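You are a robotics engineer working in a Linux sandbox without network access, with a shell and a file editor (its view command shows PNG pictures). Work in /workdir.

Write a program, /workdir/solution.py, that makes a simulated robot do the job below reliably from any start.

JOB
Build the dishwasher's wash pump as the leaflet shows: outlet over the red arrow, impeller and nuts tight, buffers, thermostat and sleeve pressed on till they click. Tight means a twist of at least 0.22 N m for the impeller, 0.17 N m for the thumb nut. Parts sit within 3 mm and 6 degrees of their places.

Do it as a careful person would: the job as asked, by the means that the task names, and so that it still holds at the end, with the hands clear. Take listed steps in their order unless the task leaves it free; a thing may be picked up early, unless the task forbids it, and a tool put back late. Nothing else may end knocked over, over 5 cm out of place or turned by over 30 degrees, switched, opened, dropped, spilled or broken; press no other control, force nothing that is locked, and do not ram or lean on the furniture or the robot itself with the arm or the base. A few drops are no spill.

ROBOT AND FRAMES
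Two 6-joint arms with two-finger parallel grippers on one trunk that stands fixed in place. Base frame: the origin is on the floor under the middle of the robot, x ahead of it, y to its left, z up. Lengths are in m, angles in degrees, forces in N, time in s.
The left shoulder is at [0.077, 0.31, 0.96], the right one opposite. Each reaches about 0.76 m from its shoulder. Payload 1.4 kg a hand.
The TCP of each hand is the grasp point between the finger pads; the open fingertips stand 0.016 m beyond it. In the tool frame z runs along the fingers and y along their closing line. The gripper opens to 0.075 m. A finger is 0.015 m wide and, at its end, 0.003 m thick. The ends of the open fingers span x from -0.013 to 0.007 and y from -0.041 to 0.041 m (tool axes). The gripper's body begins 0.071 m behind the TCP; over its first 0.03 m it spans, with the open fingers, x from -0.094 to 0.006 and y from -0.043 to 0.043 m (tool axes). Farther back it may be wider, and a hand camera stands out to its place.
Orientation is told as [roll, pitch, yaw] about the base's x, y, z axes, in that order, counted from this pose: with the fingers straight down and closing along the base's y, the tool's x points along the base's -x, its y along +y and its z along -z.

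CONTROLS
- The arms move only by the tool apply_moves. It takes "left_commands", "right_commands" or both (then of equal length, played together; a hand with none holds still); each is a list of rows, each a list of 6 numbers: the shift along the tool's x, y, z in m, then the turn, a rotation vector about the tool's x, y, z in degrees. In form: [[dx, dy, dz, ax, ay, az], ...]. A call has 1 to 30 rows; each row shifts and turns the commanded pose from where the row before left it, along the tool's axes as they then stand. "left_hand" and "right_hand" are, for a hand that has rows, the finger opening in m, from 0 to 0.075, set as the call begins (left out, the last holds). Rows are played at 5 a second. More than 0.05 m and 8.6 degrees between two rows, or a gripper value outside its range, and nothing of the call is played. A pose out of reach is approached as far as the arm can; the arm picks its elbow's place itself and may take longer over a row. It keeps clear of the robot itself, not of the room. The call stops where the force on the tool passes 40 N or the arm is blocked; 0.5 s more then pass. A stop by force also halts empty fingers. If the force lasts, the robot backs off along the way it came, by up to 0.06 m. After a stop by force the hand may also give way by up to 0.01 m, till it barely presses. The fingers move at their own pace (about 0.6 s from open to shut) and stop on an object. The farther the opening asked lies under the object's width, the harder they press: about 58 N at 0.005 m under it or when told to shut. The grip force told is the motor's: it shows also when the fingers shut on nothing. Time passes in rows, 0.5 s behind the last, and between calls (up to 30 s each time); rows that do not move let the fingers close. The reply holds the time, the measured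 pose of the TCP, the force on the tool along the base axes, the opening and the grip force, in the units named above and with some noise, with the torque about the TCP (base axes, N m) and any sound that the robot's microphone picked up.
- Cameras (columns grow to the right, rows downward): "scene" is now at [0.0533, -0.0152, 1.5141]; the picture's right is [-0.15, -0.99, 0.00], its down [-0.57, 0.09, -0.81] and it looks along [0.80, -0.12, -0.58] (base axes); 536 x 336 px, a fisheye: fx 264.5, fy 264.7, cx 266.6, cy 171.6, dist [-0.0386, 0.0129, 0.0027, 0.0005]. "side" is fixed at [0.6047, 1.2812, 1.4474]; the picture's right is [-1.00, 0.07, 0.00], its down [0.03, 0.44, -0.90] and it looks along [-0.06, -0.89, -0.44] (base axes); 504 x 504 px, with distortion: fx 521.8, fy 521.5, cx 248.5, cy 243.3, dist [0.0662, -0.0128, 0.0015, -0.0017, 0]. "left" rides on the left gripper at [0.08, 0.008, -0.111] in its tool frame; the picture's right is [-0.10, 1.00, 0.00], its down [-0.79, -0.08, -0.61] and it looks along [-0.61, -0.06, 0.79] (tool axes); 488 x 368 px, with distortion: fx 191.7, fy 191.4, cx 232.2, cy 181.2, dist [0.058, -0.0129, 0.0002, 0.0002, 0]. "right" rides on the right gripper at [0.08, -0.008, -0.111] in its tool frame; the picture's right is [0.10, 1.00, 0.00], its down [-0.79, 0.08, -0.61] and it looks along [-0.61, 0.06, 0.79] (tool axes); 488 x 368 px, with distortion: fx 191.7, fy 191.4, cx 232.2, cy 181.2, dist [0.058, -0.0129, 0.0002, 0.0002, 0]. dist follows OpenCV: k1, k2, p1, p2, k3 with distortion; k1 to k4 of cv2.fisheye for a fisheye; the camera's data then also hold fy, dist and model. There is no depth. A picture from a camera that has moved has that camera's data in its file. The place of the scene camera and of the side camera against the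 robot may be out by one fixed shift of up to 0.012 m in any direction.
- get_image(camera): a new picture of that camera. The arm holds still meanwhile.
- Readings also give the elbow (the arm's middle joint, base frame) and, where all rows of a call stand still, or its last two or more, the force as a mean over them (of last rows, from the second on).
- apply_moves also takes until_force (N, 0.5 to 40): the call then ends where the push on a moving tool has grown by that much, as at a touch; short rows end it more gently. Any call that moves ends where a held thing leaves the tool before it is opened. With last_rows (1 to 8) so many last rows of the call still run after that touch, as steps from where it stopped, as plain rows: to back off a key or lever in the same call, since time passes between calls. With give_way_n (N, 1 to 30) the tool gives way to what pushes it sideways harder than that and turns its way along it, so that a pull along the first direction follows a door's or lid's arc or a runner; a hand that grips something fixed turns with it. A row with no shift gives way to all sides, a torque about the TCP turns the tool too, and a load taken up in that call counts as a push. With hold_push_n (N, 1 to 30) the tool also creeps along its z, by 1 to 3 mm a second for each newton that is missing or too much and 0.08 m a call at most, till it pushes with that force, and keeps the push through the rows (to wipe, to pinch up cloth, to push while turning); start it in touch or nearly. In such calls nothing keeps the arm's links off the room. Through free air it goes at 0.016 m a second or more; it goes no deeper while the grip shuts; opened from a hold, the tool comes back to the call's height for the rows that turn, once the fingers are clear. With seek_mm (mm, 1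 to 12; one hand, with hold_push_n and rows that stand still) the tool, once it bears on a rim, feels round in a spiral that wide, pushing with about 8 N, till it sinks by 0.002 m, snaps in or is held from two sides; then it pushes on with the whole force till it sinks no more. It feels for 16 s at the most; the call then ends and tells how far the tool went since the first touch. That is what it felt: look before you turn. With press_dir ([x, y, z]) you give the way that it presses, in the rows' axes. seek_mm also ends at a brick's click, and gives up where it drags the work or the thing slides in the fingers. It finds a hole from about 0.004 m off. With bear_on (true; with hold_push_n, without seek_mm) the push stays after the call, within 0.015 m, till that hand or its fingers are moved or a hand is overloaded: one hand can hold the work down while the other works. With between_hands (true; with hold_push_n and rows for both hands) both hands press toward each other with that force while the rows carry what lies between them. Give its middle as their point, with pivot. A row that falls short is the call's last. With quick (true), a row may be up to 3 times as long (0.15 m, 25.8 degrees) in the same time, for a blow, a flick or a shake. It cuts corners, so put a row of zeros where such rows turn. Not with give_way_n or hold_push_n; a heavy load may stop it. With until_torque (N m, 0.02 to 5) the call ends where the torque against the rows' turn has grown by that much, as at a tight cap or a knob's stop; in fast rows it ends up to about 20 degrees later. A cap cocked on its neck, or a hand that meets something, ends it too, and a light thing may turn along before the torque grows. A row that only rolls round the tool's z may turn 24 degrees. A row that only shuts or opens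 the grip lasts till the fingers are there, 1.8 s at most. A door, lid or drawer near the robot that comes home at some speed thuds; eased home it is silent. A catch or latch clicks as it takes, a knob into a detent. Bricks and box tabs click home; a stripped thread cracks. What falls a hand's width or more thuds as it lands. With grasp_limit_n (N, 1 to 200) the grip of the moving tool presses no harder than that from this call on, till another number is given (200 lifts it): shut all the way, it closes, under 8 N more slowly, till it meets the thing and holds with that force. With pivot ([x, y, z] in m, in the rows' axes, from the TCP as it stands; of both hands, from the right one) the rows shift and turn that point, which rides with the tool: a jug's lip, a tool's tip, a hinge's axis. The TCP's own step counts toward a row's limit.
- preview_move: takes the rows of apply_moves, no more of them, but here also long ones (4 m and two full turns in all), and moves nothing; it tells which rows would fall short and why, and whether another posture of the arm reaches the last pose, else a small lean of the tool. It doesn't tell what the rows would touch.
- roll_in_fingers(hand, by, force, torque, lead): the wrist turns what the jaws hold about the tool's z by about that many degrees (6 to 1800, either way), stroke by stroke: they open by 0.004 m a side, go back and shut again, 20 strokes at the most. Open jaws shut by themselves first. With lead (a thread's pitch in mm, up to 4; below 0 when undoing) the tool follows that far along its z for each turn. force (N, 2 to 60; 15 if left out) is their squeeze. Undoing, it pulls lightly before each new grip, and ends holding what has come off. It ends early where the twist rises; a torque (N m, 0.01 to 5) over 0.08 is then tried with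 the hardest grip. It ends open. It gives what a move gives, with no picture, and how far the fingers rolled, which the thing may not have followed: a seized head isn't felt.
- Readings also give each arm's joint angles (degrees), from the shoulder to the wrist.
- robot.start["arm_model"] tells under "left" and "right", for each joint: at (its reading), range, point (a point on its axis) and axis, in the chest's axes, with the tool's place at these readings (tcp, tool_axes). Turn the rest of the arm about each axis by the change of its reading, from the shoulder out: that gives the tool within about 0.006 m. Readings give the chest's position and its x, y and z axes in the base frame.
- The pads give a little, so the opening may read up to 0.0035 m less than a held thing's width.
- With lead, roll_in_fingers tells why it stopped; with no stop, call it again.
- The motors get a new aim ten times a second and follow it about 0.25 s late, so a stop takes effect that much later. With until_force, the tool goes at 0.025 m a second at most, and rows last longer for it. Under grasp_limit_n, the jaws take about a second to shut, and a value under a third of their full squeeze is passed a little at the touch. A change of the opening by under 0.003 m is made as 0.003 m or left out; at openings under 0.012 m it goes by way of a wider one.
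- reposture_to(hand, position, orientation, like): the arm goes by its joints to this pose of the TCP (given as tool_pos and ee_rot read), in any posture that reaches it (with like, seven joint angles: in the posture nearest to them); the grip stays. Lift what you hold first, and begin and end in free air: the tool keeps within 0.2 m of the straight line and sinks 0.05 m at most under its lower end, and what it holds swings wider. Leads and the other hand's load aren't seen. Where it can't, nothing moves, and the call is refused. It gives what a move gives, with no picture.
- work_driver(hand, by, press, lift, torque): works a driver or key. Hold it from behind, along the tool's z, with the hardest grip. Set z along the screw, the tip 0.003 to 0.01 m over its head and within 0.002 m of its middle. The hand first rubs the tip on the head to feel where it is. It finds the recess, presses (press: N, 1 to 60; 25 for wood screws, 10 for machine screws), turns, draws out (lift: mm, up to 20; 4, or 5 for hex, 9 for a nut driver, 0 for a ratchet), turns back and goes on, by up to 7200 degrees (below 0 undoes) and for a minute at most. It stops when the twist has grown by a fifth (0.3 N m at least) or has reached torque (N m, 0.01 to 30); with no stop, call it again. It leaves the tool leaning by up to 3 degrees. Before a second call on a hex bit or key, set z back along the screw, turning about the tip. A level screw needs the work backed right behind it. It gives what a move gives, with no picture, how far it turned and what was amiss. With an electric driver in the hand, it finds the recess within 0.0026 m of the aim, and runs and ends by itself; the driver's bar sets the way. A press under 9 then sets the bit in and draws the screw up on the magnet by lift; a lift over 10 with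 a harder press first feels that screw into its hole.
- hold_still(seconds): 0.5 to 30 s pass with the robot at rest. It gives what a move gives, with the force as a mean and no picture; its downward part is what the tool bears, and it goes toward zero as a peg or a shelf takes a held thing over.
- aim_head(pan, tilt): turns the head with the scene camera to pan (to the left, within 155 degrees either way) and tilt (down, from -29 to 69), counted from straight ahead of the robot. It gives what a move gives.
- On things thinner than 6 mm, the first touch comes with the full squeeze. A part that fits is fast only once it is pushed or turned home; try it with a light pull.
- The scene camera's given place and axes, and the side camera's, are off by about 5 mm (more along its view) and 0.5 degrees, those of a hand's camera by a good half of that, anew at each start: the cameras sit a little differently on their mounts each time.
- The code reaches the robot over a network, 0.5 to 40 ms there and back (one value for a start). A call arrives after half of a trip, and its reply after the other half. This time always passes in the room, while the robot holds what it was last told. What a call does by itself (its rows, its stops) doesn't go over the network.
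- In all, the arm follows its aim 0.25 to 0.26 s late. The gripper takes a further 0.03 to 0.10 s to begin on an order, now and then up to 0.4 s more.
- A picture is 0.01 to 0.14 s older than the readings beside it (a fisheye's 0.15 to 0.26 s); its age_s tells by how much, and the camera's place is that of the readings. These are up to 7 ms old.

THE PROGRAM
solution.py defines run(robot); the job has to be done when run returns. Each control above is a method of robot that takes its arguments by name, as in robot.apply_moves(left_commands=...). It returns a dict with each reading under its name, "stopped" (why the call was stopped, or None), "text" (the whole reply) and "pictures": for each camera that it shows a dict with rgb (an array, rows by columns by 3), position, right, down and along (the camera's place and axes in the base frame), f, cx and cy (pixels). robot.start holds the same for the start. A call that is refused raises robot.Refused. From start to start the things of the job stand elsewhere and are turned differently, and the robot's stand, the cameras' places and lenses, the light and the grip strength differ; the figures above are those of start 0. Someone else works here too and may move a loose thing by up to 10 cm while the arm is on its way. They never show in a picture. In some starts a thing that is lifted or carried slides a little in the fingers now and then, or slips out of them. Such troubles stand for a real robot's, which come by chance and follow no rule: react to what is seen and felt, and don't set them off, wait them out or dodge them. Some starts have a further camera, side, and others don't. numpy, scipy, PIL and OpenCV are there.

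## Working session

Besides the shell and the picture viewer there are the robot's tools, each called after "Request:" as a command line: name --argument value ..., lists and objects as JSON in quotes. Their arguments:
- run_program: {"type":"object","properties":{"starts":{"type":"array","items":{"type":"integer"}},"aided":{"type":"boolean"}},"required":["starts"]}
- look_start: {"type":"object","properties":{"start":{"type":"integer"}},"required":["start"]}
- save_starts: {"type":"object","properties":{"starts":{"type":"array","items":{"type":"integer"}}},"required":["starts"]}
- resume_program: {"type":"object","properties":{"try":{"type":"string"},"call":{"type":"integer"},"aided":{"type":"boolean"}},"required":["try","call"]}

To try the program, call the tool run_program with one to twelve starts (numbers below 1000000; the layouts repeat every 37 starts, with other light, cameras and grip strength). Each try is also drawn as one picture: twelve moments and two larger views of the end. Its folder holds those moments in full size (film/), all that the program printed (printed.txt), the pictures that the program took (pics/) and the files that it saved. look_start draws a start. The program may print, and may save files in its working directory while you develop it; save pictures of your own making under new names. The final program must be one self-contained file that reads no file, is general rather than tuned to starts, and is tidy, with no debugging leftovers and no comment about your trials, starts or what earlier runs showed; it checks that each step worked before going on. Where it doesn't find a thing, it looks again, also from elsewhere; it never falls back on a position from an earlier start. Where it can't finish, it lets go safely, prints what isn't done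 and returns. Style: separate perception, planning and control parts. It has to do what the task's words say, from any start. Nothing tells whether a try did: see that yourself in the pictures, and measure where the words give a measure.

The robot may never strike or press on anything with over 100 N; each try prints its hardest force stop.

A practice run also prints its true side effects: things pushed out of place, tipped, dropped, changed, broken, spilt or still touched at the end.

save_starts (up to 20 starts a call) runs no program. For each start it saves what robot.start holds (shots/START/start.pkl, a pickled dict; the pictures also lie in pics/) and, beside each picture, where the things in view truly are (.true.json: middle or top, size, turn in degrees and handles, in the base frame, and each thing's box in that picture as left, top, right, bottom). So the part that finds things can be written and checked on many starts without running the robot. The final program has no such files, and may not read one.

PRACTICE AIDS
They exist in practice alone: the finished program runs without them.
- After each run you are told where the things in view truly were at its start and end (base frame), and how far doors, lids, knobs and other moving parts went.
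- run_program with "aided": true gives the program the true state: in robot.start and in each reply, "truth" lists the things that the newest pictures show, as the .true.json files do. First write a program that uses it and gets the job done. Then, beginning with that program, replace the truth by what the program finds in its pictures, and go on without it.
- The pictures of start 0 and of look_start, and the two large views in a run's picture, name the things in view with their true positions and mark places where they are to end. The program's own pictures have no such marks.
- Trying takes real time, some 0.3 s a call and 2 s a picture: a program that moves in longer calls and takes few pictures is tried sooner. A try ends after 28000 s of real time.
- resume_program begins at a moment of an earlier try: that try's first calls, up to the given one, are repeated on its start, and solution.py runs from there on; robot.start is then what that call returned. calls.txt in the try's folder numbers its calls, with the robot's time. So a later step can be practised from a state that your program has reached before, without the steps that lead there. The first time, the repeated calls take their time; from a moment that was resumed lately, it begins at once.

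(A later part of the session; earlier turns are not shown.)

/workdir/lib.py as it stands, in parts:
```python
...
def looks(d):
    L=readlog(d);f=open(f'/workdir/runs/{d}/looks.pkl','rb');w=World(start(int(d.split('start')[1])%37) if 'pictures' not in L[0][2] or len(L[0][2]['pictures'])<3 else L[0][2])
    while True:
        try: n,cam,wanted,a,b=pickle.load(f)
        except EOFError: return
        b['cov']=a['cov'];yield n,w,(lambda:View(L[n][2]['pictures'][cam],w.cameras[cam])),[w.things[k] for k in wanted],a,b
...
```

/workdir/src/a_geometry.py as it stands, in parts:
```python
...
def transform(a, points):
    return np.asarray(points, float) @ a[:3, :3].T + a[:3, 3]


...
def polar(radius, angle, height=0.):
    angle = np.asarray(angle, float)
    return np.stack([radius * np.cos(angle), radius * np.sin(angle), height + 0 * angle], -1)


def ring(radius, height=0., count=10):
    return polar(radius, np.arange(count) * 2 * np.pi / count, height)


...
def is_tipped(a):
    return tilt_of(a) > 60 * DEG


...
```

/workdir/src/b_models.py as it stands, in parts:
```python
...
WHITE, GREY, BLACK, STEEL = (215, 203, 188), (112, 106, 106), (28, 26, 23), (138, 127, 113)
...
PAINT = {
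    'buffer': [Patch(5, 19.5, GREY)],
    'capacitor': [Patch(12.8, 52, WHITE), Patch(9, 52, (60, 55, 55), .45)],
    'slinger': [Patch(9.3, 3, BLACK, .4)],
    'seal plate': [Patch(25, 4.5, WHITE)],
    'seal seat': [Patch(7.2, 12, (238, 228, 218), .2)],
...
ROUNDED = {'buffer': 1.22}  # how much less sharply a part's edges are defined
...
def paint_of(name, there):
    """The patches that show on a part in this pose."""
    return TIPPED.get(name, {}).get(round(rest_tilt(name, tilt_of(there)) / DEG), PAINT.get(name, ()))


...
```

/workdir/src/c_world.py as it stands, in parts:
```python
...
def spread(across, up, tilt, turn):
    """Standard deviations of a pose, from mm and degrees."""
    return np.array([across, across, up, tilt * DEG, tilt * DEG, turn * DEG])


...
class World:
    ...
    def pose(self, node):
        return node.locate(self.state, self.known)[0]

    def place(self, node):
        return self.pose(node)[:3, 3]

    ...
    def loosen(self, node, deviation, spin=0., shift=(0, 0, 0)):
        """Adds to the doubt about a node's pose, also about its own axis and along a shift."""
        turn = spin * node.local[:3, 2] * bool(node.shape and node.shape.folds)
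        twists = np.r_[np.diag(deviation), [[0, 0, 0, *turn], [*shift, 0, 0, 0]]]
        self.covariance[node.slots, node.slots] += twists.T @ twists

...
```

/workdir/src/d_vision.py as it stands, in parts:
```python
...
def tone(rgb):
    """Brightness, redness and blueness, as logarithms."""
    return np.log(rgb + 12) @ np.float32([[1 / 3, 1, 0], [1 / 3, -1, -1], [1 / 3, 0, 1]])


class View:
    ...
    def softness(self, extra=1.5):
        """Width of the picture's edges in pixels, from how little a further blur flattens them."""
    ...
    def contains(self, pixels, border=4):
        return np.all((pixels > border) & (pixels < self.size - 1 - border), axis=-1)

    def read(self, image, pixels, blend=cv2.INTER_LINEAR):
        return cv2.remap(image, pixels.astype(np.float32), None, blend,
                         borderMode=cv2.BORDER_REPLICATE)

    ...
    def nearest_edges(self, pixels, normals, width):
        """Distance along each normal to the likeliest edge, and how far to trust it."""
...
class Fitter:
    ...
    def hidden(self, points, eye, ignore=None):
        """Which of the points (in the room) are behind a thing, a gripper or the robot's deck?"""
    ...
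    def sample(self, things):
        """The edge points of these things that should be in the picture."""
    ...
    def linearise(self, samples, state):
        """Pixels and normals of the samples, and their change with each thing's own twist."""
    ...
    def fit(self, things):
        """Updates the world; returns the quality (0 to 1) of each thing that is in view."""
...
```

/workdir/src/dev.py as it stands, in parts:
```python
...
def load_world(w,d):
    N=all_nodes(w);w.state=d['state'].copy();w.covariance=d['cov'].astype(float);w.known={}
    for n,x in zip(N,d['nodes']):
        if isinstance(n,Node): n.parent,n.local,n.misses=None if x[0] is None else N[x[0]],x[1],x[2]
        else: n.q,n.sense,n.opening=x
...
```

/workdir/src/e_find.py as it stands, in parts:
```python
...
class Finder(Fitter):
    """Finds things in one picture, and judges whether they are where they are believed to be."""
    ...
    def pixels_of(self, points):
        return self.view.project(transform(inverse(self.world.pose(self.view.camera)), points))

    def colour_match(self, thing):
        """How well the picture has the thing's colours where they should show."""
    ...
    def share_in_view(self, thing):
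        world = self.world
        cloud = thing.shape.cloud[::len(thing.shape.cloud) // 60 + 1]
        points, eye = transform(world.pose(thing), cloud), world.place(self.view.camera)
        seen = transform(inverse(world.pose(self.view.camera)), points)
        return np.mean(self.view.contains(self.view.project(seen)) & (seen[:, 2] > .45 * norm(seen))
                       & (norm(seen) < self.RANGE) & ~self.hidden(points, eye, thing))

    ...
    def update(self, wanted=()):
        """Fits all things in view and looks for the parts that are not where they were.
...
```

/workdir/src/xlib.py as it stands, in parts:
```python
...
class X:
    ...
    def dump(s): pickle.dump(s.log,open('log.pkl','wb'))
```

View /workdir/v/a.png

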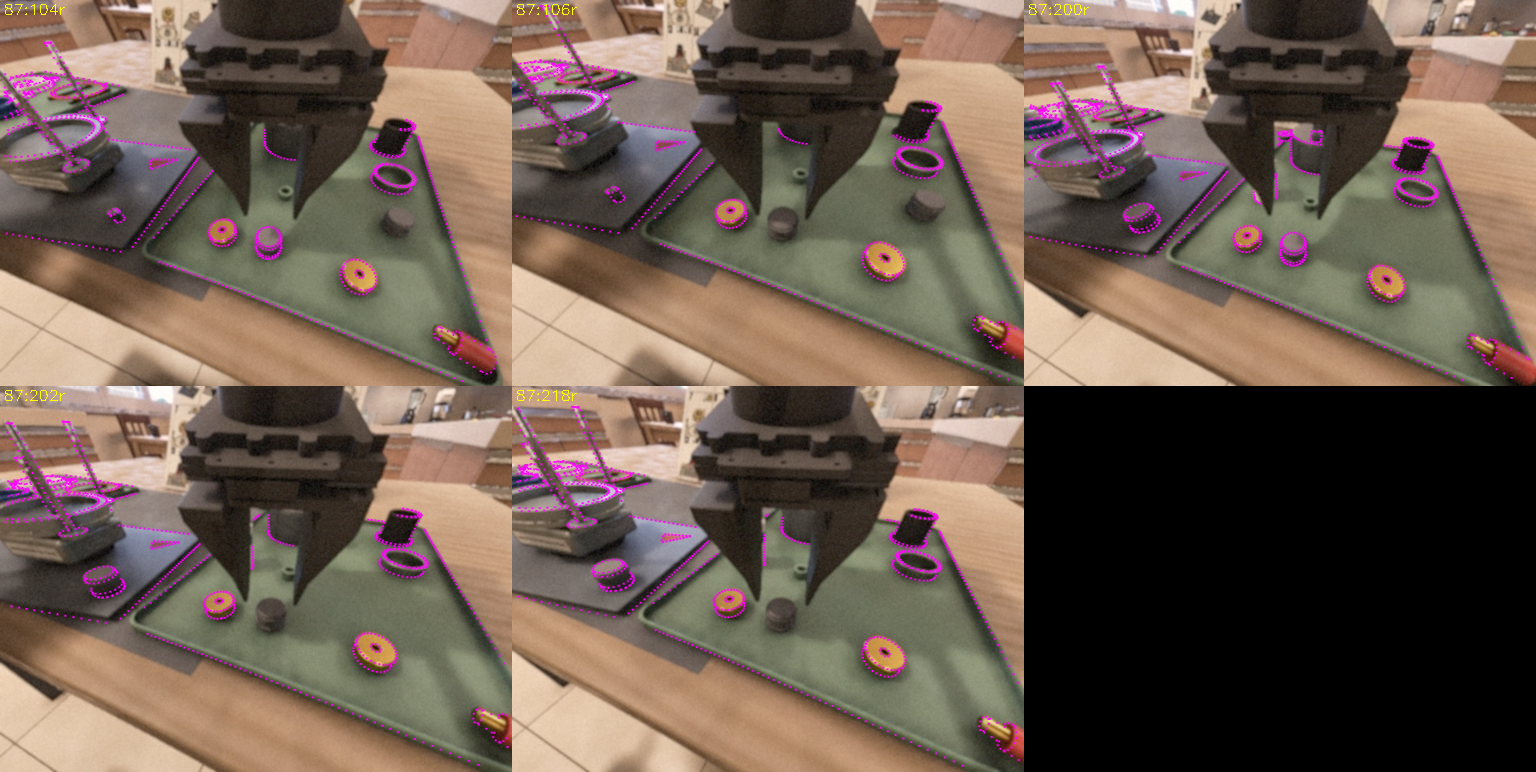

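```bash
cd /workdir; cat src/d_vision.py; grep -n "^PAINT" -B6 -A32 src/b_models.py
```

```text
# =============================================================================================
# Perception: fitting the models to pictures
# =============================================================================================

EDGE_SPACING = 2.5  # pixels between sample points
EDGE_CONTRAST = 9.  # colour step per pixel at which an edge counts half
DIRECTIONS = 8
SEEN = .42  # least quality of a fit that is believed
GONE = .27  # merit under which a thing that should show is taken to be elsewhere
Samples = namedtuple('Samples', 'thing points tangents plainness')


def tone(rgb):
    """Brightness, redness and blueness, as logarithms."""
    return np.log(rgb + 12) @ np.float32([[1 / 3, 1, 0], [1 / 3, -1, -1], [1 / 3, 0, 1]])


class View:
    """A picture with its lens, prepared for edge search."""

    def __init__(self, picture, camera):
        self.camera, self.rgb = camera, picture['rgb'].astype(np.float32)
        self.focal = np.array([picture['f'], picture.get('fy', picture['f'])])
        self.centre = np.array([picture['cx'], picture['cy']])
        self.fisheye = picture.get('model') == 'fisheye'
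        self.lens = picture.get('dist', np.zeros(5))
        self.size = np.array(self.rgb.shape[1::-1])
        self.tones, self.responses = tone(self.rgb), {}
        brightness = cv2.GaussianBlur(self.rgb.mean(axis=2), (0, 0), 1.5)
        self.contrast = EDGE_CONTRAST * (.35 + brightness / 170) / self.softness()

    def softness(self, extra=1.5):
        """Width of the picture's edges in pixels, from how little a further blur flattens them."""
        grey = self.rgb.mean(axis=2)
        sharp, soft = (np.hypot(cv2.Sobel(image, -1, 1, 0), cv2.Sobel(image, -1, 0, 1))
                       for image in (grey, cv2.GaussianBlur(grey, (0, 0), extra)))
        crests = (soft > np.percentile(soft, 93)) & (sharp >= cv2.blur(sharp, (3, 3)) * 1.04)
        ratio = np.clip(np.median(soft[crests] / sharp[crests]), .4, .85)
        return extra * ratio / np.sqrt(1 - ratio ** 2)

    def project(self, points):
        """Pixels of points given in the camera's frame."""
        x, y, z = np.moveaxis(points, -1, 0)
        k = self.lens
        if self.fisheye:
            r = np.hypot(x, y) + 1e-9
            angle = np.arctan2(r, z)
            scale = angle * np.polyval([k[3], k[2], k[1], k[0], 1], angle ** 2) / r
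            return np.stack([x * scale, y * scale], -1) * self.focal + self.centre
        a, b = x / np.maximum(z, 1), y / np.maximum(z, 1)
        r2 = np.minimum(a * a + b * b, 4)
        scale = np.polyval([k[4], k[1], k[0], 1], r2) + 2 * k[2] * b + 2 * k[3] * a
        plane = np.stack([a * scale + k[3] * r2, b * scale + k[2] * r2], -1)
        return plane * self.focal + self.centre

    def contains(self, pixels, border=4):
        return np.all((pixels > border) & (pixels < self.size - 1 - border), axis=-1)

    def read(self, image, pixels, blend=cv2.INTER_LINEAR):
        return cv2.remap(image, pixels.astype(np.float32), None, blend,
                         borderMode=cv2.BORDER_REPLICATE)

    def likeness(self, patch):
        """How well each pixel agrees with a patch's colour, from 0 to 1."""
        if patch not in self.responses:
            wanted = tone(np.float32(patch.colour))
            grain = 1 / np.mean(patch.colour)
            leeway = np.float32([patch.gloss, .045 + grain, .065 + grain]) + np.float32([0, .2, .22]) * abs(wanted)
            miss = np.sum(np.square((self.tones - wanted) / leeway), axis=-1)
            self.responses[patch] = 1 / (1 + np.square(miss / 6))
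        return self.responses[patch]

    def response(self, blur):
        """How much each pixel looks like an edge, for each direction of its normal."""
        if blur not in self.responses and blur:
            kernel = np.ones((int(blur) * 2 - 1,) * 2, np.uint8)
            self.responses[blur] = np.array([
                cv2.GaussianBlur(cv2.dilate(layer, kernel), (0, 0), blur * .6)
                for layer in self.response(0)])
        elif blur not in self.responses:
            du, dv = (cv2.Sobel(self.rgb, cv2.CV_32F, a, 1 - a) / 8 for a in (1, 0))
            angles = np.arange(DIRECTIONS) * np.pi / DIRECTIONS
            steps = np.array([norm(du * np.float32(np.cos(a)) + dv * np.float32(np.sin(a)))
                              for a in angles])
            steps = np.maximum(steps - np.roll(steps, DIRECTIONS // 2, axis=0), 0)
            around = cv2.GaussianBlur(steps.max(axis=0), (0, 0), 2.5)
            self.responses[0] = steps / (steps + (self.contrast + around) * .6)
        return self.responses[blur]

    def edge_score(self, pixels, normals, blur):
        """Summed edge response for each of several placings of the same sample points."""
        layer = np.round(bearing(normals.T).T / np.pi * DIRECTIONS).astype(int) % DIRECTIONS
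        pixels = np.clip(pixels, 0, self.size - 1) + layer[..., None] * (0, self.size[1])
        return self.read(self.response(blur).reshape(-1, self.size[0]), pixels).sum(axis=1)

    def nearest_edges(self, pixels, normals, width):
        """Distance along each normal to the likeliest edge, and how far to trust it."""
        reach = int(2 * width + 1) + .5
        steps = np.arange(-reach, reach + .1, .5)
        across = pixels[:, None] + steps[:, None] * normals[:, None]
        along = (normals[:, ::-1] * (1, -1))[:, None]
        profile = sum(self.read(self.rgb, across + s * along, cv2.INTER_CUBIC) for s in (-1, 0, 1))
        slope = norm(profile[:, 2:] - profile[:, :-2]) / 3
        before, here, after, steps = slope[:, :-2], slope[:, 1:-1], slope[:, 2:], steps[2:-2]
        contrast = self.read(self.contrast, pixels[None])[0]
        merit = ((here >= before) & (here > after)) * here / (here + 2 * contrast[:, None])
        merit = merit * np.exp(-.5 * (steps / width) ** 2)
        best = np.arange(len(pixels)), merit.argmax(axis=1)
        a, b, c = before[best], here[best], after[best]
        offsets = steps[best[1]] + .5 * np.clip(.5 * (a - c) / (a - 2 * b + c - 1e-9), -1, 1)
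        strength = (merit[best] > 0) * b ** 2 / (b ** 2 + contrast ** 2)
        return offsets, strength / (1 + (offsets / (.8 * width)) ** 2) ** 2


class Fitter:
    """Moves the world's estimate till the models' edges lie on those of one picture."""

    def __init__(self, world, view):
        self.world, self.view = world, view
        self.random = np.random.default_rng(0)

    def hidden(self, points, eye, ignore=None):
        """Which of the points (in the room) are behind a thing, a gripper or the robot's deck?"""
        world = self.world
        result = DECK.hides(points, eye, 0)
        centre = points.mean(axis=0)
        sight, extent = centre - eye, norm(points - centre).max()
        for thing in world.found():
            if thing is not ignore:
                local = inverse(world.pose(thing))
                middle = transform(world.pose(thing), thing.shape.middle) - eye
                miss = norm(middle - sight * np.clip(middle @ sight / (sight @ sight), 0, 1))
                if miss < extent + np.hypot(thing.shape.radius, thing.shape.height / 2):
                    result |= thing.shape.hides(transform(local, points), transform(local, eye))
        for hand in world.hands.values():
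            tool = inverse(world.pose(hand))
            own = self.view.camera.parent is hand
            for hull, shift in gripper_pieces(hand.opening, with_camera=not own):
                local = shift @ tool
                result |= hull.hides(transform(local, points), transform(local, eye), .8)
        return result

    def sample(self, things):
        """The edge points of these things that should be in the picture."""
        world, view = self.world, self.view
        eye, found = world.place(view.camera), []
        for thing in things:
            here = world.pose(thing)
            own_eye = transform(inverse(here), eye)
            points, tangents = thing.shape.edges(own_eye, EDGE_SPACING / view.focal[0])
            seen = transform(world.relative(thing, view.camera), points)
            keep = view.contains(view.project(seen)) & (seen[:, 2] > .45 * norm(seen))
            if keep.any() and thing.name != 'fingers':
                keep[keep] = ~self.hidden(transform(here, points[keep]), eye)
            if keep.sum() >= 8:
                points, tangents, plainness = points[keep], tangents[keep], np.ones(keep.sum())
                if thing.name in DULL:
                    plainness[~thing.shape.on_outline(points, tangents, own_eye)] = DULL[thing.name]
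                found.append(Samples(thing, points, tangents, plainness))
        return found

    def linearise(self, samples, state):
        """Pixels and normals of the samples, and their change with each thing's own twist."""
        known, result = {}, []
        camera, camera_slope = self.view.camera.locate(state, known)
        for thing, points, tangents, _ in samples:
            here, slope = thing.locate(state, known)
            points = transform(here, points)
            centre = points.mean(axis=0)
            seen = transform(inverse(camera), points)
            pixels, *shifted = self.view.project(seen + np.r_[[0 * X], camera[:3, :3] * .1][:, None])
            flow = np.stack(shifted, -1) * 10 - pixels[..., None] * 10
            along = np.einsum('nij,nj->ni', flow, tangents @ here[:3, :3].T)
            normals = along[:, ::-1] * (-1, 1) / (norm(along)[:, None] + 1e-9)
            flow = np.concatenate([flow, np.cross((points - centre)[:, None], flow)], axis=2)
            result.append((pixels, normals, flow, twist_at(centre) @ (slope - camera_slope),
                           self.model_error(thing, points - centre, centre - camera[:3, 3])))
        return result

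    def model_error(self, thing, offsets, sight):
        """Covariance of the twist by which even a perfect fit of a thing may be off. The depth
        is worst for a part between the camera's own fingers, which hide its sides."""
        pixel = norm(sight) / self.view.focal[0]
        size, direction = np.sqrt(np.mean(norm(offsets) ** 2)), sight / norm(sight)
        gripped = thing.name in PAINT and thing.parent is self.view.camera.parent
        depth = (.08 + .08 * pixel) / size * norm(sight) * (3 if gripped else 1)
        error = np.diag(np.repeat([(.05 + .1 * pixel) ** 2, ((.1 + .15 * pixel) / size) ** 2], 3))
        error[:3, :3] += np.outer(direction, direction) * depth ** 2
        return error

    def search(self, samples):
        """The likeliest state within the uncertainty, found without gradients."""
        world, view = self.world, self.view
        pixels, normals, flows, slopes, _ = zip(*self.linearise(samples, world.state))
        slope = np.vstack(slopes)
        shared = world.covariance @ slope.T
        values, vectors = np.linalg.eigh(slope @ shared)
        values, vectors = values[values > 1e-12], vectors[:, values > 1e-12]
        root = vectors * np.sqrt(values)
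        flow = np.concatenate([f @ root[6 * k:6 * k + 6] for k, f in enumerate(flows)])
        every = max(1, len(flow) // 250)
        pixels, normals = np.concatenate(pixels)[::every], np.concatenate(normals)[::every]
        flow = flow[::every].reshape(2 * len(pixels), -1)
        _, sizes, modes = np.linalg.svd(flow, full_matrices=False)
        sizes = sizes / np.sqrt(len(pixels))
        if sizes[0] < .6:
            return world.state
        modes, sizes = modes[sizes > .3][:8], sizes[sizes > .3][:8]
        flow = (flow @ modes.T).T.astype(np.float32)

        def best_of(tries, blur, count):
            moved = pixels + (tries.astype(np.float32) @ flow).reshape(len(tries), -1, 2)
            score = view.edge_score(moved, normals, blur) * every - .5 * norm(tries) ** 2
            return tries[np.argsort(-score)[:count]]

        blur = next((b for b in (1, 2, 3) if np.prod(np.maximum(2.5 * sizes / b, 1)) < 3000), 5)
        count = int(np.clip(np.prod(np.maximum(3 * sizes / blur, 1)), 60, 5000))
        tries = self.random.normal(size=(count, len(sizes))) * np.minimum(sizes / blur, 1.25)
        tries = best_of(np.r_[tries, 0 * tries[:1]], blur, 16)
        for blur, step in [(b, b) for b in (5, 3, 3, 2, 2, 1, 1) if b <= blur] + [(0, .6), (0, .35)]:
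            noise = self.random.normal(size=(len(tries), 20, len(sizes)))
            noise[:, 0] = 0
            near = tries[:, None] + noise * np.minimum(.7 * step / sizes, .7)
            tries = best_of(near.reshape(-1, len(sizes)), blur, 12)
        return world.state + shared @ (vectors / np.sqrt(values)) @ (tries[0] @ modes)

    def fit(self, things):
        """Updates the world; returns the quality (0 to 1) of each thing that is in view."""
        world = self.world
        samples = self.sample(things)
        if not samples:
            return {}
        prior, state = world.state, self.search(samples)
        if state is not prior:
            world.state, world.known = state, {}
            samples = self.sample(things) or samples
            world.state, world.known = prior, {}
        for width in (1.6, 1.3, 1.1, 1., 1.):
            size = 6 * len(samples)
            information, pull, slopes, quality = np.zeros((size, size)), np.zeros(size), [], {}
            for k, (pixels, normals, flow, slope, error) in enumerate(self.linearise(samples, state)):
                offsets, weights = self.view.nearest_edges(
                    pixels, normals, width * ROUNDED.get(samples[k].thing.name, 1))
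                quality[samples[k].thing] = mean = np.average(weights, weights=samples[k].plainness)
                weights *= np.clip((mean - SEEN) / .12 + .7, 0, 1) / .4 ** 2
                rows = np.einsum('ni,nij->nj', normals, flow)
                block, own = rows.T @ (rows * weights[:, None]), slice(6 * k, 6 * k + 6)
                damping = np.linalg.inv(np.eye(6) + block @ error)
                information[own, own] = damping @ block
                pull[own] = damping @ rows.T @ (weights * offsets)
                slopes.append(slope)
            slope = np.vstack(slopes)
            shared = world.covariance @ slope.T
            gain = shared @ np.linalg.inv(np.eye(size) + information @ slope @ shared)
            state = prior + gain @ (pull + information @ slope @ (state - prior))
        world.correct(state, world.covariance - gain @ information @ shared.T)
        return quality


193-}
194-
195-# A ring of points on a part with its colour, and by how much (log) its brightness may vary.
196-Patch = namedtuple('Patch', 'radius height colour gloss', defaults=(.3,))
197-WHITE, GREY, BLACK, STEEL = (215, 203, 188), (112, 106, 106), (28, 26, 23), (138, 127, 113)
198-BRASS, CREAM, BLUE, NAVY = (150, 105, 36), (225, 205, 148), (45, 90, 155), (55, 76, 120)
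199:PAINT = {
200-    'buffer': [Patch(5, 19.5, GREY)],
201-    'capacitor': [Patch(12.8, 52, WHITE), Patch(9, 52, (60, 55, 55), .45)],
202-    'slinger': [Patch(9.3, 3, BLACK, .4)],
203-    'seal plate': [Patch(25, 4.5, WHITE)],
204-    'seal seat': [Patch(7.2, 12, (238, 228, 218), .2)],
205-    'spring seal': [Patch(8, 14, STEEL, .35)],
206-    'impeller': [Patch(20, 17, CREAM)],
207-    'gasket': [Patch(43, 3, (165, 85, 55), .4)],
208-    'heater tube': [Patch(34, 28, (190, 182, 172), .35)],
209-    'guide ring': [Patch(29.5, 20, NAVY, .35)],
210-    'housing': [Patch(22, 47, (66, 62, 60))],
211-    'nut': [Patch(8, 14, BRASS, .5)],
212-    'sleeve': [Patch(15.8, 24, BLACK, .4)],
213-    'thermostat': [Patch(2.5, 17, (160, 52, 46), .4), Patch(.8, 4, (160, 120, 50), .6)],
214-    'clamp ring': [Patch(21, 12, (130, 128, 118), .5)],
215-}
216-# The tilts (degrees) at which a part that has fallen may come to rest, with the colours that show then.
217-TIPPED = {
218-    'buffer': {90: [Patch(11.3, 10, GREY, .4)], 180: [Patch(7.5, 0, GREY, .4)]},
219-    'capacitor': {90: [Patch(14, 18, WHITE), Patch(14, 38, BLUE, .4)]},
220-    'slinger': {180: [Patch(8.3, 0, BLACK, .4)]},
221-    'seal seat': {90: [Patch(10.5, 4, BLUE, .4), Patch(10.2, 10.3, WHITE)], 180: [Patch(7.7, 0, BLUE, .4)]},
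222-    'spring seal': {90: [Patch(11.3, 10, (80, 72, 65), .8), Patch(9.7, 2, (45, 40, 37), .7)], 180: [Patch(7, 0, BLACK, .5)]},
223-    'impeller': {90: [Patch(26, 2, CREAM, .5), Patch(26, 15.5, CREAM, .5)], 180: [Patch(18, 0, CREAM)]},
224-    'nut': {90: [Patch(12, 9.5, BRASS, .5)], 180: [Patch(9.5, 5, BRASS, .5)]},
225-    'sleeve': {96: [Patch(18.9, 20, BLACK, .4)], 180: [Patch(19.3, 0, BLACK, .4)]},
226-}
227-DULL = {'slinger': .25, 'sleeve': .25, 'housing': .5}  # how well edges show inside a dark part's outline
228-ROUNDED = {'buffer': 1.22}  # how much less sharply a part's edges are defined
229-PARTS = list(PAINT) + ['buffer', 'nut', 'nut']
230-GASKET_RAILS = 8.
231-
```

```bash
cd /workdir; export OMP_NUM_THREADS=1 OPENBLAS_NUM_THREADS=1; cat > an15.py <<'EOF'
from lib import *
# colour and quality of the buffer in the two approach looks, over runs
import os
rows=[]
for d in sorted(os.listdir('runs')):
    if not d.startswith(('024','017')): continue
    c=0
    for k,w,v,wanted,a,b in looks(d):
        if k>260 or c>=4: break
        if wanted and wanted[0].name=='buffer':
            load_world(w,a);th=wanted[0]
            if th.parent is not w.bench: continue
            v=v();F=Finder(w,v);F.update([])
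            if th.parent is None: continue
            w.loosen(th,spread(3,.2,.1,3));q=F.fit([th]).get(th,0);cm=F.colour_match(th)
            px=F.pixels_of(transform(w.pose(th),ring(5,19.5)));col=v.read(v.rgb,px[None])[0].mean(0)
            # tray colour near it
            px=F.pixels_of(transform(w.pose(th),ring(22,0)));tc=np.median(v.read(v.rgb,px[None])[0],0)
            print(d,k,v.camera.name,'q %.2f colour %.2f soft %.2f'%(q,cm,v.softness()),col.round(),tone(col),tc.round(),tone(tc));c+=1
print(tone(np.float32(GREY)))
EOF
python an15.py
```

```text
017_start38 43 right q 0.57 colour 0.81 soft 0.95 [89. 80. 73.] [ 4.53  0.1  -0.08] [108.  85.  59.] [ 4.54  0.21 -0.32]
017_start38 45 right q 0.56 colour 0.27 soft 0.98 [43. 38. 35.] [ 3.92  0.1  -0.07] [83. 60. 40.] [ 4.26  0.27 -0.33]
017_start38 85 right q 0.53 colour 0.90 soft 0.98 [102.  91.  84.] [ 4.64  0.1  -0.08] [78. 87. 66.] [ 4.49 -0.1  -0.24]
017_start38 87 right q 0.57 colour 0.75 soft 0.98 [79. 69. 64.] [ 4.41  0.11 -0.07] [74. 77. 62.] [ 4.42 -0.03 -0.18]
017_start43 35 right q 0.69 colour 0.99 soft 0.81 [106. 106. 105.] [ 4.77  0.01 -0.  ] [129. 109.  87.] [ 4.78  0.16 -0.2 ]
017_start43 37 right q 0.70 colour 0.86 soft 0.81 [74. 74. 73.] [ 4.45  0.   -0.01] [89. 74. 57.] [ 4.43  0.17 -0.22]
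017_start43 78 right q 0.66 colour 0.99 soft 0.79 [115. 114. 115.] [4.84 0.01 0.01] [153. 125. 103.] [ 4.92  0.19 -0.17]
017_start43 80 right q 0.61 colour 0.99 soft 0.78 [96. 96. 97.] [4.69 0.   0.01] [145. 119.  96.] [ 4.87  0.18 -0.19]
017_start44 44 right q 0.50 colour 0.93 soft 0.84 [116. 106.  97.] [ 4.77  0.09 -0.08] [82. 82. 70.] [ 4.5   0.   -0.14]
017_start44 46 right q 0.57 colour 0.78 soft 0.85 [71. 65. 60.] [ 4.34  0.07 -0.07] [54. 49. 36.] [ 4.06  0.08 -0.23]
017_start44 88 left q 0.69 colour 0.93 soft 0.87 [115. 104.  95.] [ 4.76  0.09 -0.08] [ 93. 104.  79.] [ 4.64 -0.1  -0.24]
017_start44 90 left q 0.64 colour 0.67 soft 0.87 [65. 59. 54.] [ 4.27  0.09 -0.07] [72. 82. 65.] [ 4.44 -0.12 -0.21]
017_start46 60 right q 0.46 colour 0.80 soft 0.96 [102.  92.  82.] [ 4.64  0.1  -0.1 ] [124.  98.  70.] [ 4.67  0.21 -0.3 ]
017_start46 62 right q 0.56 colour 0.38 soft 0.98 [52. 47. 42.] [ 4.07  0.08 -0.09] [67. 48. 33.] [ 4.09  0.26 -0.29]
017_start46 109 right q 0.58 colour 0.87 soft 0.94 [105.  95.  85.] [ 4.67  0.09 -0.1 ] [51. 56. 41.] [ 4.11 -0.08 -0.25]
017_start46 111 right q 0.48 colour 0.44 soft 0.95 [54. 50. 44.] [ 4.12  0.07 -0.09] [34. 39. 29.] [ 3.82 -0.09 -0.21]
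017_start47 44 right q 0.58 colour 0.82 soft 0.95 [70. 65. 62.] [ 4.35  0.07 -0.04] [55. 61. 49.] [ 4.2  -0.09 -0.17]
017_start47 46 right q 0.59 colour 0.20 soft 0.95 [34. 31. 29.] [ 3.77  0.06 -0.04] [41. 44. 36.] [ 3.95 -0.05 -0.16]
017_start47 68 right q 0.53 colour 0.99 soft 0.95 [99. 93. 89.] [ 4.66  0.06 -0.04] [75. 87. 68.] [ 4.48 -0.14 -0.22]
017_start47 74 right q 0.52 colour 0.99 soft 0.95 [94. 87. 84.] [ 4.61  0.06 -0.03] [72. 85. 65.] [ 4.45 -0.14 -0.24]
017_start51 57 right q 0.48 colour 0.71 soft 1.05 [101.  88.  78.] [ 4.61  0.13 -0.11] [77. 81. 60.] [ 4.43 -0.04 -0.25]
017_start51 59 right q 0.55 colour 0.58 soft 1.06 [79. 68. 60.] [ 4.39  0.13 -0.1 ] [73. 74. 58.] [ 4.38 -0.02 -0.21]
017_start51 92 right q 0.47 colour 0.75 soft 1.02 [105.  91.  82.] [ 4.65  0.13 -0.1 ] [78. 86. 61.] [ 4.46 -0.08 -0.29]
017_start51 98 right q 0.46 colour 0.76 soft 1.02 [100.  88.  79.] [ 4.61  0.12 -0.1 ] [73. 80. 59.] [ 4.41 -0.07 -0.26]
017_start57 49 right q 0.51 colour 0.99 soft 0.97 [93. 88. 85.] [ 4.61  0.05 -0.03] [124.  93.  74.] [ 4.67  0.25 -0.21]
017_start57 51 right q 0.58 colour 0.69 soft 0.96 [59. 56. 54.] [ 4.22  0.05 -0.03] [109.  86.  62.] [ 4.56  0.21 -0.28]
017_start59 47 right q 0.56 colour 0.95 soft 0.96 [93. 84. 80.] [ 4.58  0.09 -0.04] [83. 76. 55.] [ 4.41  0.07 -0.26]
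017_start59 49 right q 0.48 colour 0.93 soft 0.99 [84. 76. 73.] [ 4.5   0.08 -0.04] [75. 70. 48.] [ 4.32  0.05 -0.32]
017_start59 98 right q 0.61 colour 0.99 soft 0.98 [134. 122. 120.] [ 4.92  0.08 -0.02] [85. 93. 75.] [ 4.57 -0.08 -0.18]
017_start59 100 right q 0.70 colour 0.88 soft 0.99 [73. 67. 67.] [ 4.39  0.07 -0.01] [63. 74. 62.] [ 4.36 -0.13 -0.15]
017_start60 45 right q 0.56 colour 0.97 soft 0.95 [116. 105.  98.] [ 4.77  0.08 -0.06] [81. 84. 69.] [ 4.5  -0.04 -0.17]
017_start60 47 right q 0.55 colour 0.60 soft 0.98 [57. 53. 49.] [ 4.17  0.06 -0.06] [48. 54. 40.] [ 4.08 -0.09 -0.24]
017_start60 86 right q 0.05 colour 0.07 soft 0.94 [83. 98. 72.] [ 4.56 -0.14 -0.26] [ 92. 109.  81.] [ 4.66 -0.15 -0.26]
017_start60 87 right q 0.54 colour 0.89 soft 0.94 [83. 75. 70.] [ 4.48  0.09 -0.06] [59. 66. 51.] [ 4.26 -0.09 -0.21]
017_start68 88 right q 0.68 colour 0.96 soft 0.90 [114. 104.  97.] [ 4.76  0.09 -0.06] [ 95. 107.  81.] [ 4.66 -0.11 -0.24]
017_start68 90 right q 0.64 colour 0.71 soft 0.90 [64. 59. 55.] [ 4.27  0.07 -0.06] [60. 67. 51.] [ 4.26 -0.08 -0.22]
017_start68 129 right q 0.57 colour 0.97 soft 0.93 [104.  95.  89.] [ 4.68  0.08 -0.06] [136. 103.  77.] [ 4.74  0.26 -0.26]
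017_start68 131 right q 0.57 colour 0.93 soft 0.94 [88. 81. 75.] [ 4.54  0.08 -0.06] [134. 101.  74.] [ 4.72  0.26 -0.28]
017_start70 42 right q 0.65 colour 0.92 soft 0.86 [80. 74. 73.] [ 4.47  0.08 -0.01] [119.  90.  69.] [ 4.63  0.25 -0.23]
017_start70 44 right q 0.62 colour 0.75 soft 0.87 [61. 56. 56.] [ 4.24  0.07 -0.  ] [110.  80.  58.] [ 4.53  0.28 -0.28]
017_start70 71 right q 0.63 colour 0.98 soft 0.90 [92. 83. 83.] [ 4.58  0.08 -0.01] [115.  84.  68.] [ 4.6   0.28 -0.18]
017_start70 77 right q 0.66 colour 1.00 soft 0.90 [100.  92.  91.] [ 4.66  0.07 -0.01] [127.  95.  75.] [ 4.69  0.26 -0.2 ]
024_start100 42 right q 0.61 colour 0.95 soft 0.93 [89. 82. 77.] [ 4.55  0.07 -0.06] [86. 73. 61.] [ 4.44  0.15 -0.15]
024_start100 44 right q 0.62 colour 0.76 soft 0.94 [63. 60. 58.] [ 4.28  0.04 -0.04] [57. 42. 28.] [ 3.97  0.25 -0.3 ]
024_start100 93 right q 0.56 colour 0.84 soft 0.92 [81. 74. 67.] [ 4.45  0.08 -0.08] [64. 73. 54.] [ 4.33 -0.11 -0.26]
024_start100 95 right q 0.53 colour 0.67 soft 0.93 [67. 61. 55.] [ 4.29  0.08 -0.07] [68. 77. 57.] [ 4.37 -0.1  -0.25]
024_start101 79 right q 0.44 colour 0.76 soft 1.06 [107.  91.  84.] [ 4.66  0.14 -0.07] [83. 91. 67.] [ 4.52 -0.08 -0.27]
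024_start101 81 right q 0.45 colour 0.62 soft 1.06 [87. 74. 67.] [ 4.47  0.15 -0.08] [86. 97. 70.] [ 4.56 -0.1  -0.28]
024_start101 123 right q 0.49 colour 0.84 soft 1.04 [115. 100.  92.] [ 4.74  0.13 -0.07] [95. 99. 76.] [ 4.62 -0.04 -0.23]
024_start101 125 right q 0.56 colour 0.52 soft 1.04 [69. 59. 54.] [ 4.28  0.13 -0.08] [82. 91. 67.] [ 4.51 -0.09 -0.27]
024_start102 64 right q 0.44 colour 0.89 soft 1.23 [86. 76. 72.] [ 4.5   0.1  -0.05] [64. 64. 47.] [ 4.25 -0.01 -0.26]
024_start102 66 right q 0.47 colour 0.43 soft 1.24 [53. 47. 43.] [ 4.09  0.1  -0.06] [59. 56. 40.] [ 4.15  0.04 -0.28]
024_start102 69 right q 0.55 colour 0.98 soft 1.24 [128. 116. 111.] [ 4.87  0.09 -0.04] [161. 120. 109.] [ 4.94  0.27 -0.09]
024_start102 71 right q 0.41 colour 0.97 soft 1.24 [97. 88. 84.] [ 4.62  0.09 -0.04] [154. 112.  85.] [ 4.83  0.29 -0.25]
024_start104 62 right q 0.07 colour 0.08 soft 0.94 [149. 172. 133.] [ 5.09 -0.14 -0.24] [135. 142. 123.] [ 4.98 -0.05 -0.13]
024_start104 65 right q 0.62 colour 0.99 soft 0.96 [138. 129. 124.] [ 4.96  0.06 -0.03] [180. 136.  99.] [ 4.99  0.26 -0.29]
024_start104 67 right q 0.63 colour 0.94 soft 0.97 [89. 82. 78.] [ 4.55  0.07 -0.04] [154. 120.  92.] [ 4.88  0.23 -0.24]
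024_start104 121 right q 0.47 colour 0.96 soft 0.95 [148. 136. 129.] [ 5.01  0.08 -0.05] [106. 124.  96.] [ 4.79 -0.14 -0.23]
024_start106 78 right q 0.61 colour 0.95 soft 0.81 [76. 72. 71.] [ 4.44  0.04 -0.01] [96. 75. 61.] [ 4.48  0.22 -0.17]
024_start106 80 right q 0.61 colour 0.75 soft 0.81 [60. 57. 56.] [ 4.24  0.04 -0.01] [92. 72. 55.] [ 4.43  0.22 -0.23]
024_start106 119 right q 0.59 colour 0.98 soft 0.77 [83. 79. 77.] [ 4.51  0.05 -0.02] [109.  83.  63.] [ 4.55  0.24 -0.24]
024_start106 121 right q 0.66 colour 0.70 soft 0.77 [58. 54. 53.] [ 4.21  0.05 -0.02] [92. 72. 54.] [ 4.42  0.22 -0.24]
024_start108 66 right q 0.59 colour 0.97 soft 0.78 [88. 83. 81.] [ 4.57  0.05 -0.02] [108.  92.  75.] [ 4.63  0.15 -0.18]
024_start108 68 right q 0.66 colour 0.79 soft 0.78 [62. 60. 59.] [ 4.28  0.03 -0.01] [92. 72. 52.] [ 4.41  0.22 -0.27]
024_start108 182 left q 0.46 colour 0.93 soft 1.22 [85. 78. 74.] [ 4.51  0.07 -0.04] [69. 78. 65.] [ 4.41 -0.11 -0.16]
024_start108 184 left q 0.52 colour 0.54 soft 1.22 [53. 49. 47.] [ 4.12  0.07 -0.04] [58. 68. 56.] [ 4.29 -0.13 -0.15]
024_start87 104 right q 0.37 colour 0.60 soft 1.31 [101.  84.  77.] [ 4.59  0.16 -0.08] [79. 84. 62.] [ 4.46 -0.05 -0.26]
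024_start87 106 right q 0.49 colour 0.19 soft 1.33 [48. 39. 35.] [ 3.96  0.16 -0.09] [73. 80. 55.] [ 4.39 -0.08 -0.32]
024_start87 134 right q 0.40 colour 0.67 soft 1.30 [118.  99.  91.] [ 4.74  0.16 -0.08] [ 96. 100.  75.] [ 4.62 -0.03 -0.25]
024_start87 136 right q 0.46 colour 0.51 soft 1.30 [84. 71. 63.] [ 4.43  0.15 -0.1 ] [84. 92. 67.] [ 4.53 -0.08 -0.27]
024_start91 106 right q 0.36 colour 0.93 soft 1.30 [77. 72. 71.] [ 4.45  0.05 -0.01] [98. 79. 62.] [ 4.51  0.19 -0.22]
024_start91 108 right q 0.53 colour 0.49 soft 1.30 [48. 45. 45.] [ 4.06  0.04 -0.01] [69. 54. 41.] [ 4.19  0.21 -0.21]
024_start91 164 left q 0.52 colour 0.91 soft 1.05 [77. 75. 74.] [ 4.47  0.03 -0.02] [63. 76. 64.] [ 4.38 -0.16 -0.15]
024_start91 166 left q 0.50 colour 0.54 soft 1.05 [50. 49. 48.] [ 4.11  0.02 -0.02] [51. 61. 50.] [ 4.19 -0.15 -0.16]
024_start92 70 right q 0.51 colour 0.92 soft 0.99 [107.  97.  89.] [ 4.69  0.09 -0.08] [76. 85. 63.] [ 4.45 -0.1  -0.25]
024_start92 72 right q 0.55 colour 0.66 soft 1.01 [67. 61. 55.] [ 4.29  0.07 -0.09] [71. 76. 60.] [ 4.39 -0.06 -0.2 ]
024_start92 143 right q 0.48 colour 0.95 soft 1.01 [112. 101.  93.] [ 4.74  0.09 -0.07] [126.  97.  69.] [ 4.67  0.24 -0.29]
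024_start92 145 right q 0.52 colour 0.70 soft 1.00 [66. 60. 55.] [ 4.28  0.08 -0.07] [129.  96.  66.] [ 4.66  0.27 -0.32]
024_start93 80 right q 0.54 colour 0.99 soft 0.95 [87. 83. 86.] [4.58 0.04 0.03] [62. 69. 58.] [ 4.31 -0.09 -0.15]
024_start93 82 right q 0.60 colour 0.31 soft 0.95 [38. 37. 37.] [3.9  0.03 0.02] [45. 42. 40.] [ 3.99  0.05 -0.05]
024_start93 127 right q 0.69 colour 0.98 soft 0.92 [89. 85. 89.] [4.6  0.03 0.03] [116.  95.  79.] [ 4.68  0.18 -0.16]
024_start93 129 right q 0.60 colour 0.80 soft 0.91 [62. 60. 62.] [4.3  0.02 0.02] [103.  83.  67.] [ 4.56  0.19 -0.18]
024_start98 84 right q 0.44 colour 0.98 soft 1.13 [126. 112. 110.] [ 4.85  0.1  -0.02] [85. 94. 76.] [ 4.57 -0.08 -0.18]
024_start98 86 right q 0.48 colour 0.87 soft 1.14 [76. 68. 66.] [ 4.41  0.1  -0.02] [51. 53. 43.] [ 4.11 -0.03 -0.16]
024_start98 128 right q 0.44 colour 0.98 soft 1.16 [122. 108. 106.] [ 4.82  0.11 -0.01] [152. 114.  90.] [ 4.86  0.26 -0.21]
024_start98 130 right q 0.39 colour 0.91 soft 1.15 [93. 81. 80.] [ 4.57  0.12 -0.02] [150. 111.  92.] [ 4.85  0.28 -0.16]
024_start99 58 right q 0.47 colour 0.92 soft 1.15 [88. 80. 76.] [ 4.53  0.08 -0.04] [64. 71. 57.] [ 4.33 -0.09 -0.18]
024_start99 60 right q 0.51 colour 0.38 soft 1.17 [47. 43. 40.] [ 4.01  0.08 -0.06] [51. 57. 45.] [ 4.14 -0.09 -0.2 ]
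024_start99 101 right q 0.46 colour 0.98 soft 1.15 [90. 83. 80.] [ 4.57  0.07 -0.03] [119.  90.  71.] [ 4.64  0.25 -0.21]
024_start99 103 right q 0.42 colour 0.75 soft 1.18 [63. 58. 56.] [ 4.27  0.07 -0.03] [111.  83.  63.] [ 4.56  0.26 -0.24]
[4.79 0.05 0.  ]
```

```bash
cd /workdir; export OMP_NUM_THREADS=1 OPENBLAS_NUM_THREADS=1; cat > an16.py <<'EOF'
from lib import *
import os
out=[]
runs=[d for d in sorted(os.listdir('runs')) if d.startswith(('024','017'))]
part=int(sys.argv[1])
for d in runs[part::2]:
    for i,(k,w,v,wanted,a,b) in enumerate(looks(d)):
        if not wanted or i%2 or k>1300: continue
        load_world(w,b);th=wanted[0]
        if th.parent is None or th.name not in PAINT: continue
        v=v();F=Finder(w,v)
        if v.camera.name=='scene' or F.share_in_view(th)<.4: continue
        S=F.sample([th])
        if not S: continue
        px,nr,*_=F.linearise(S,w.state)[0]
        qs=[np.average(v.nearest_edges(px,nr,wd*ROUNDED.get(th.name,1))[1],weights=S[0].plainness) for wd in (1,1.15,1.3)]
        rng=np.random.default_rng(k);off=[np.mean([np.average(v.nearest_edges(px+polar(12,rng.uniform(0,7))[:2],nr,wd*ROUNDED.get(th.name,1))[1],weights=S[0].plainness) for _ in range(3)]) for wd in (1,)]
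        there,eye=w.pose(th),w.place(v.camera);patch=paint_of(th.name,there)[0]
        pts=transform(there,ring(patch.radius,patch.height));p=F.pixels_of(pts);sh=v.contains(p)&~F.hidden(pts,eye,th)
        col=np.median(v.read(v.tones,p[sh][None])[0],0) if sh.sum()>2 else np.full(3,np.nan)
        hand=v.camera.parent;body=transform(w.pose(hand),np.array([(x,y,z) for x in (6,) for y in np.linspace(-30,30,9) for z in (-75,-80,-85,-90,-95)]))
        gp=F.pixels_of(body);g=np.median(v.read(v.tones,gp[None])[0],0)
        out.append((d,k,v.camera.name,th.name,'hand' if isinstance(th.parent,Hand) else 'bench' if th.parent is w.bench else 'pump',is_tipped(there),v.softness(),qs,off,col-tone(np.float32(patch.colour)),g,F.colour_match(th),np.median(v.tones.reshape(-1,3),0)))
print(gp.min(0),gp.max(0))
pickle.dump(out,open(f'tmp/q{part}.pkl','wb'))
EOF
(python an16.py 0 & python an16.py 1; wait) 2>&1 | tail
```

```text
[126.13 281.29] [356.29 369.82]
[120.52 273.19] [321.91 347.66]
```

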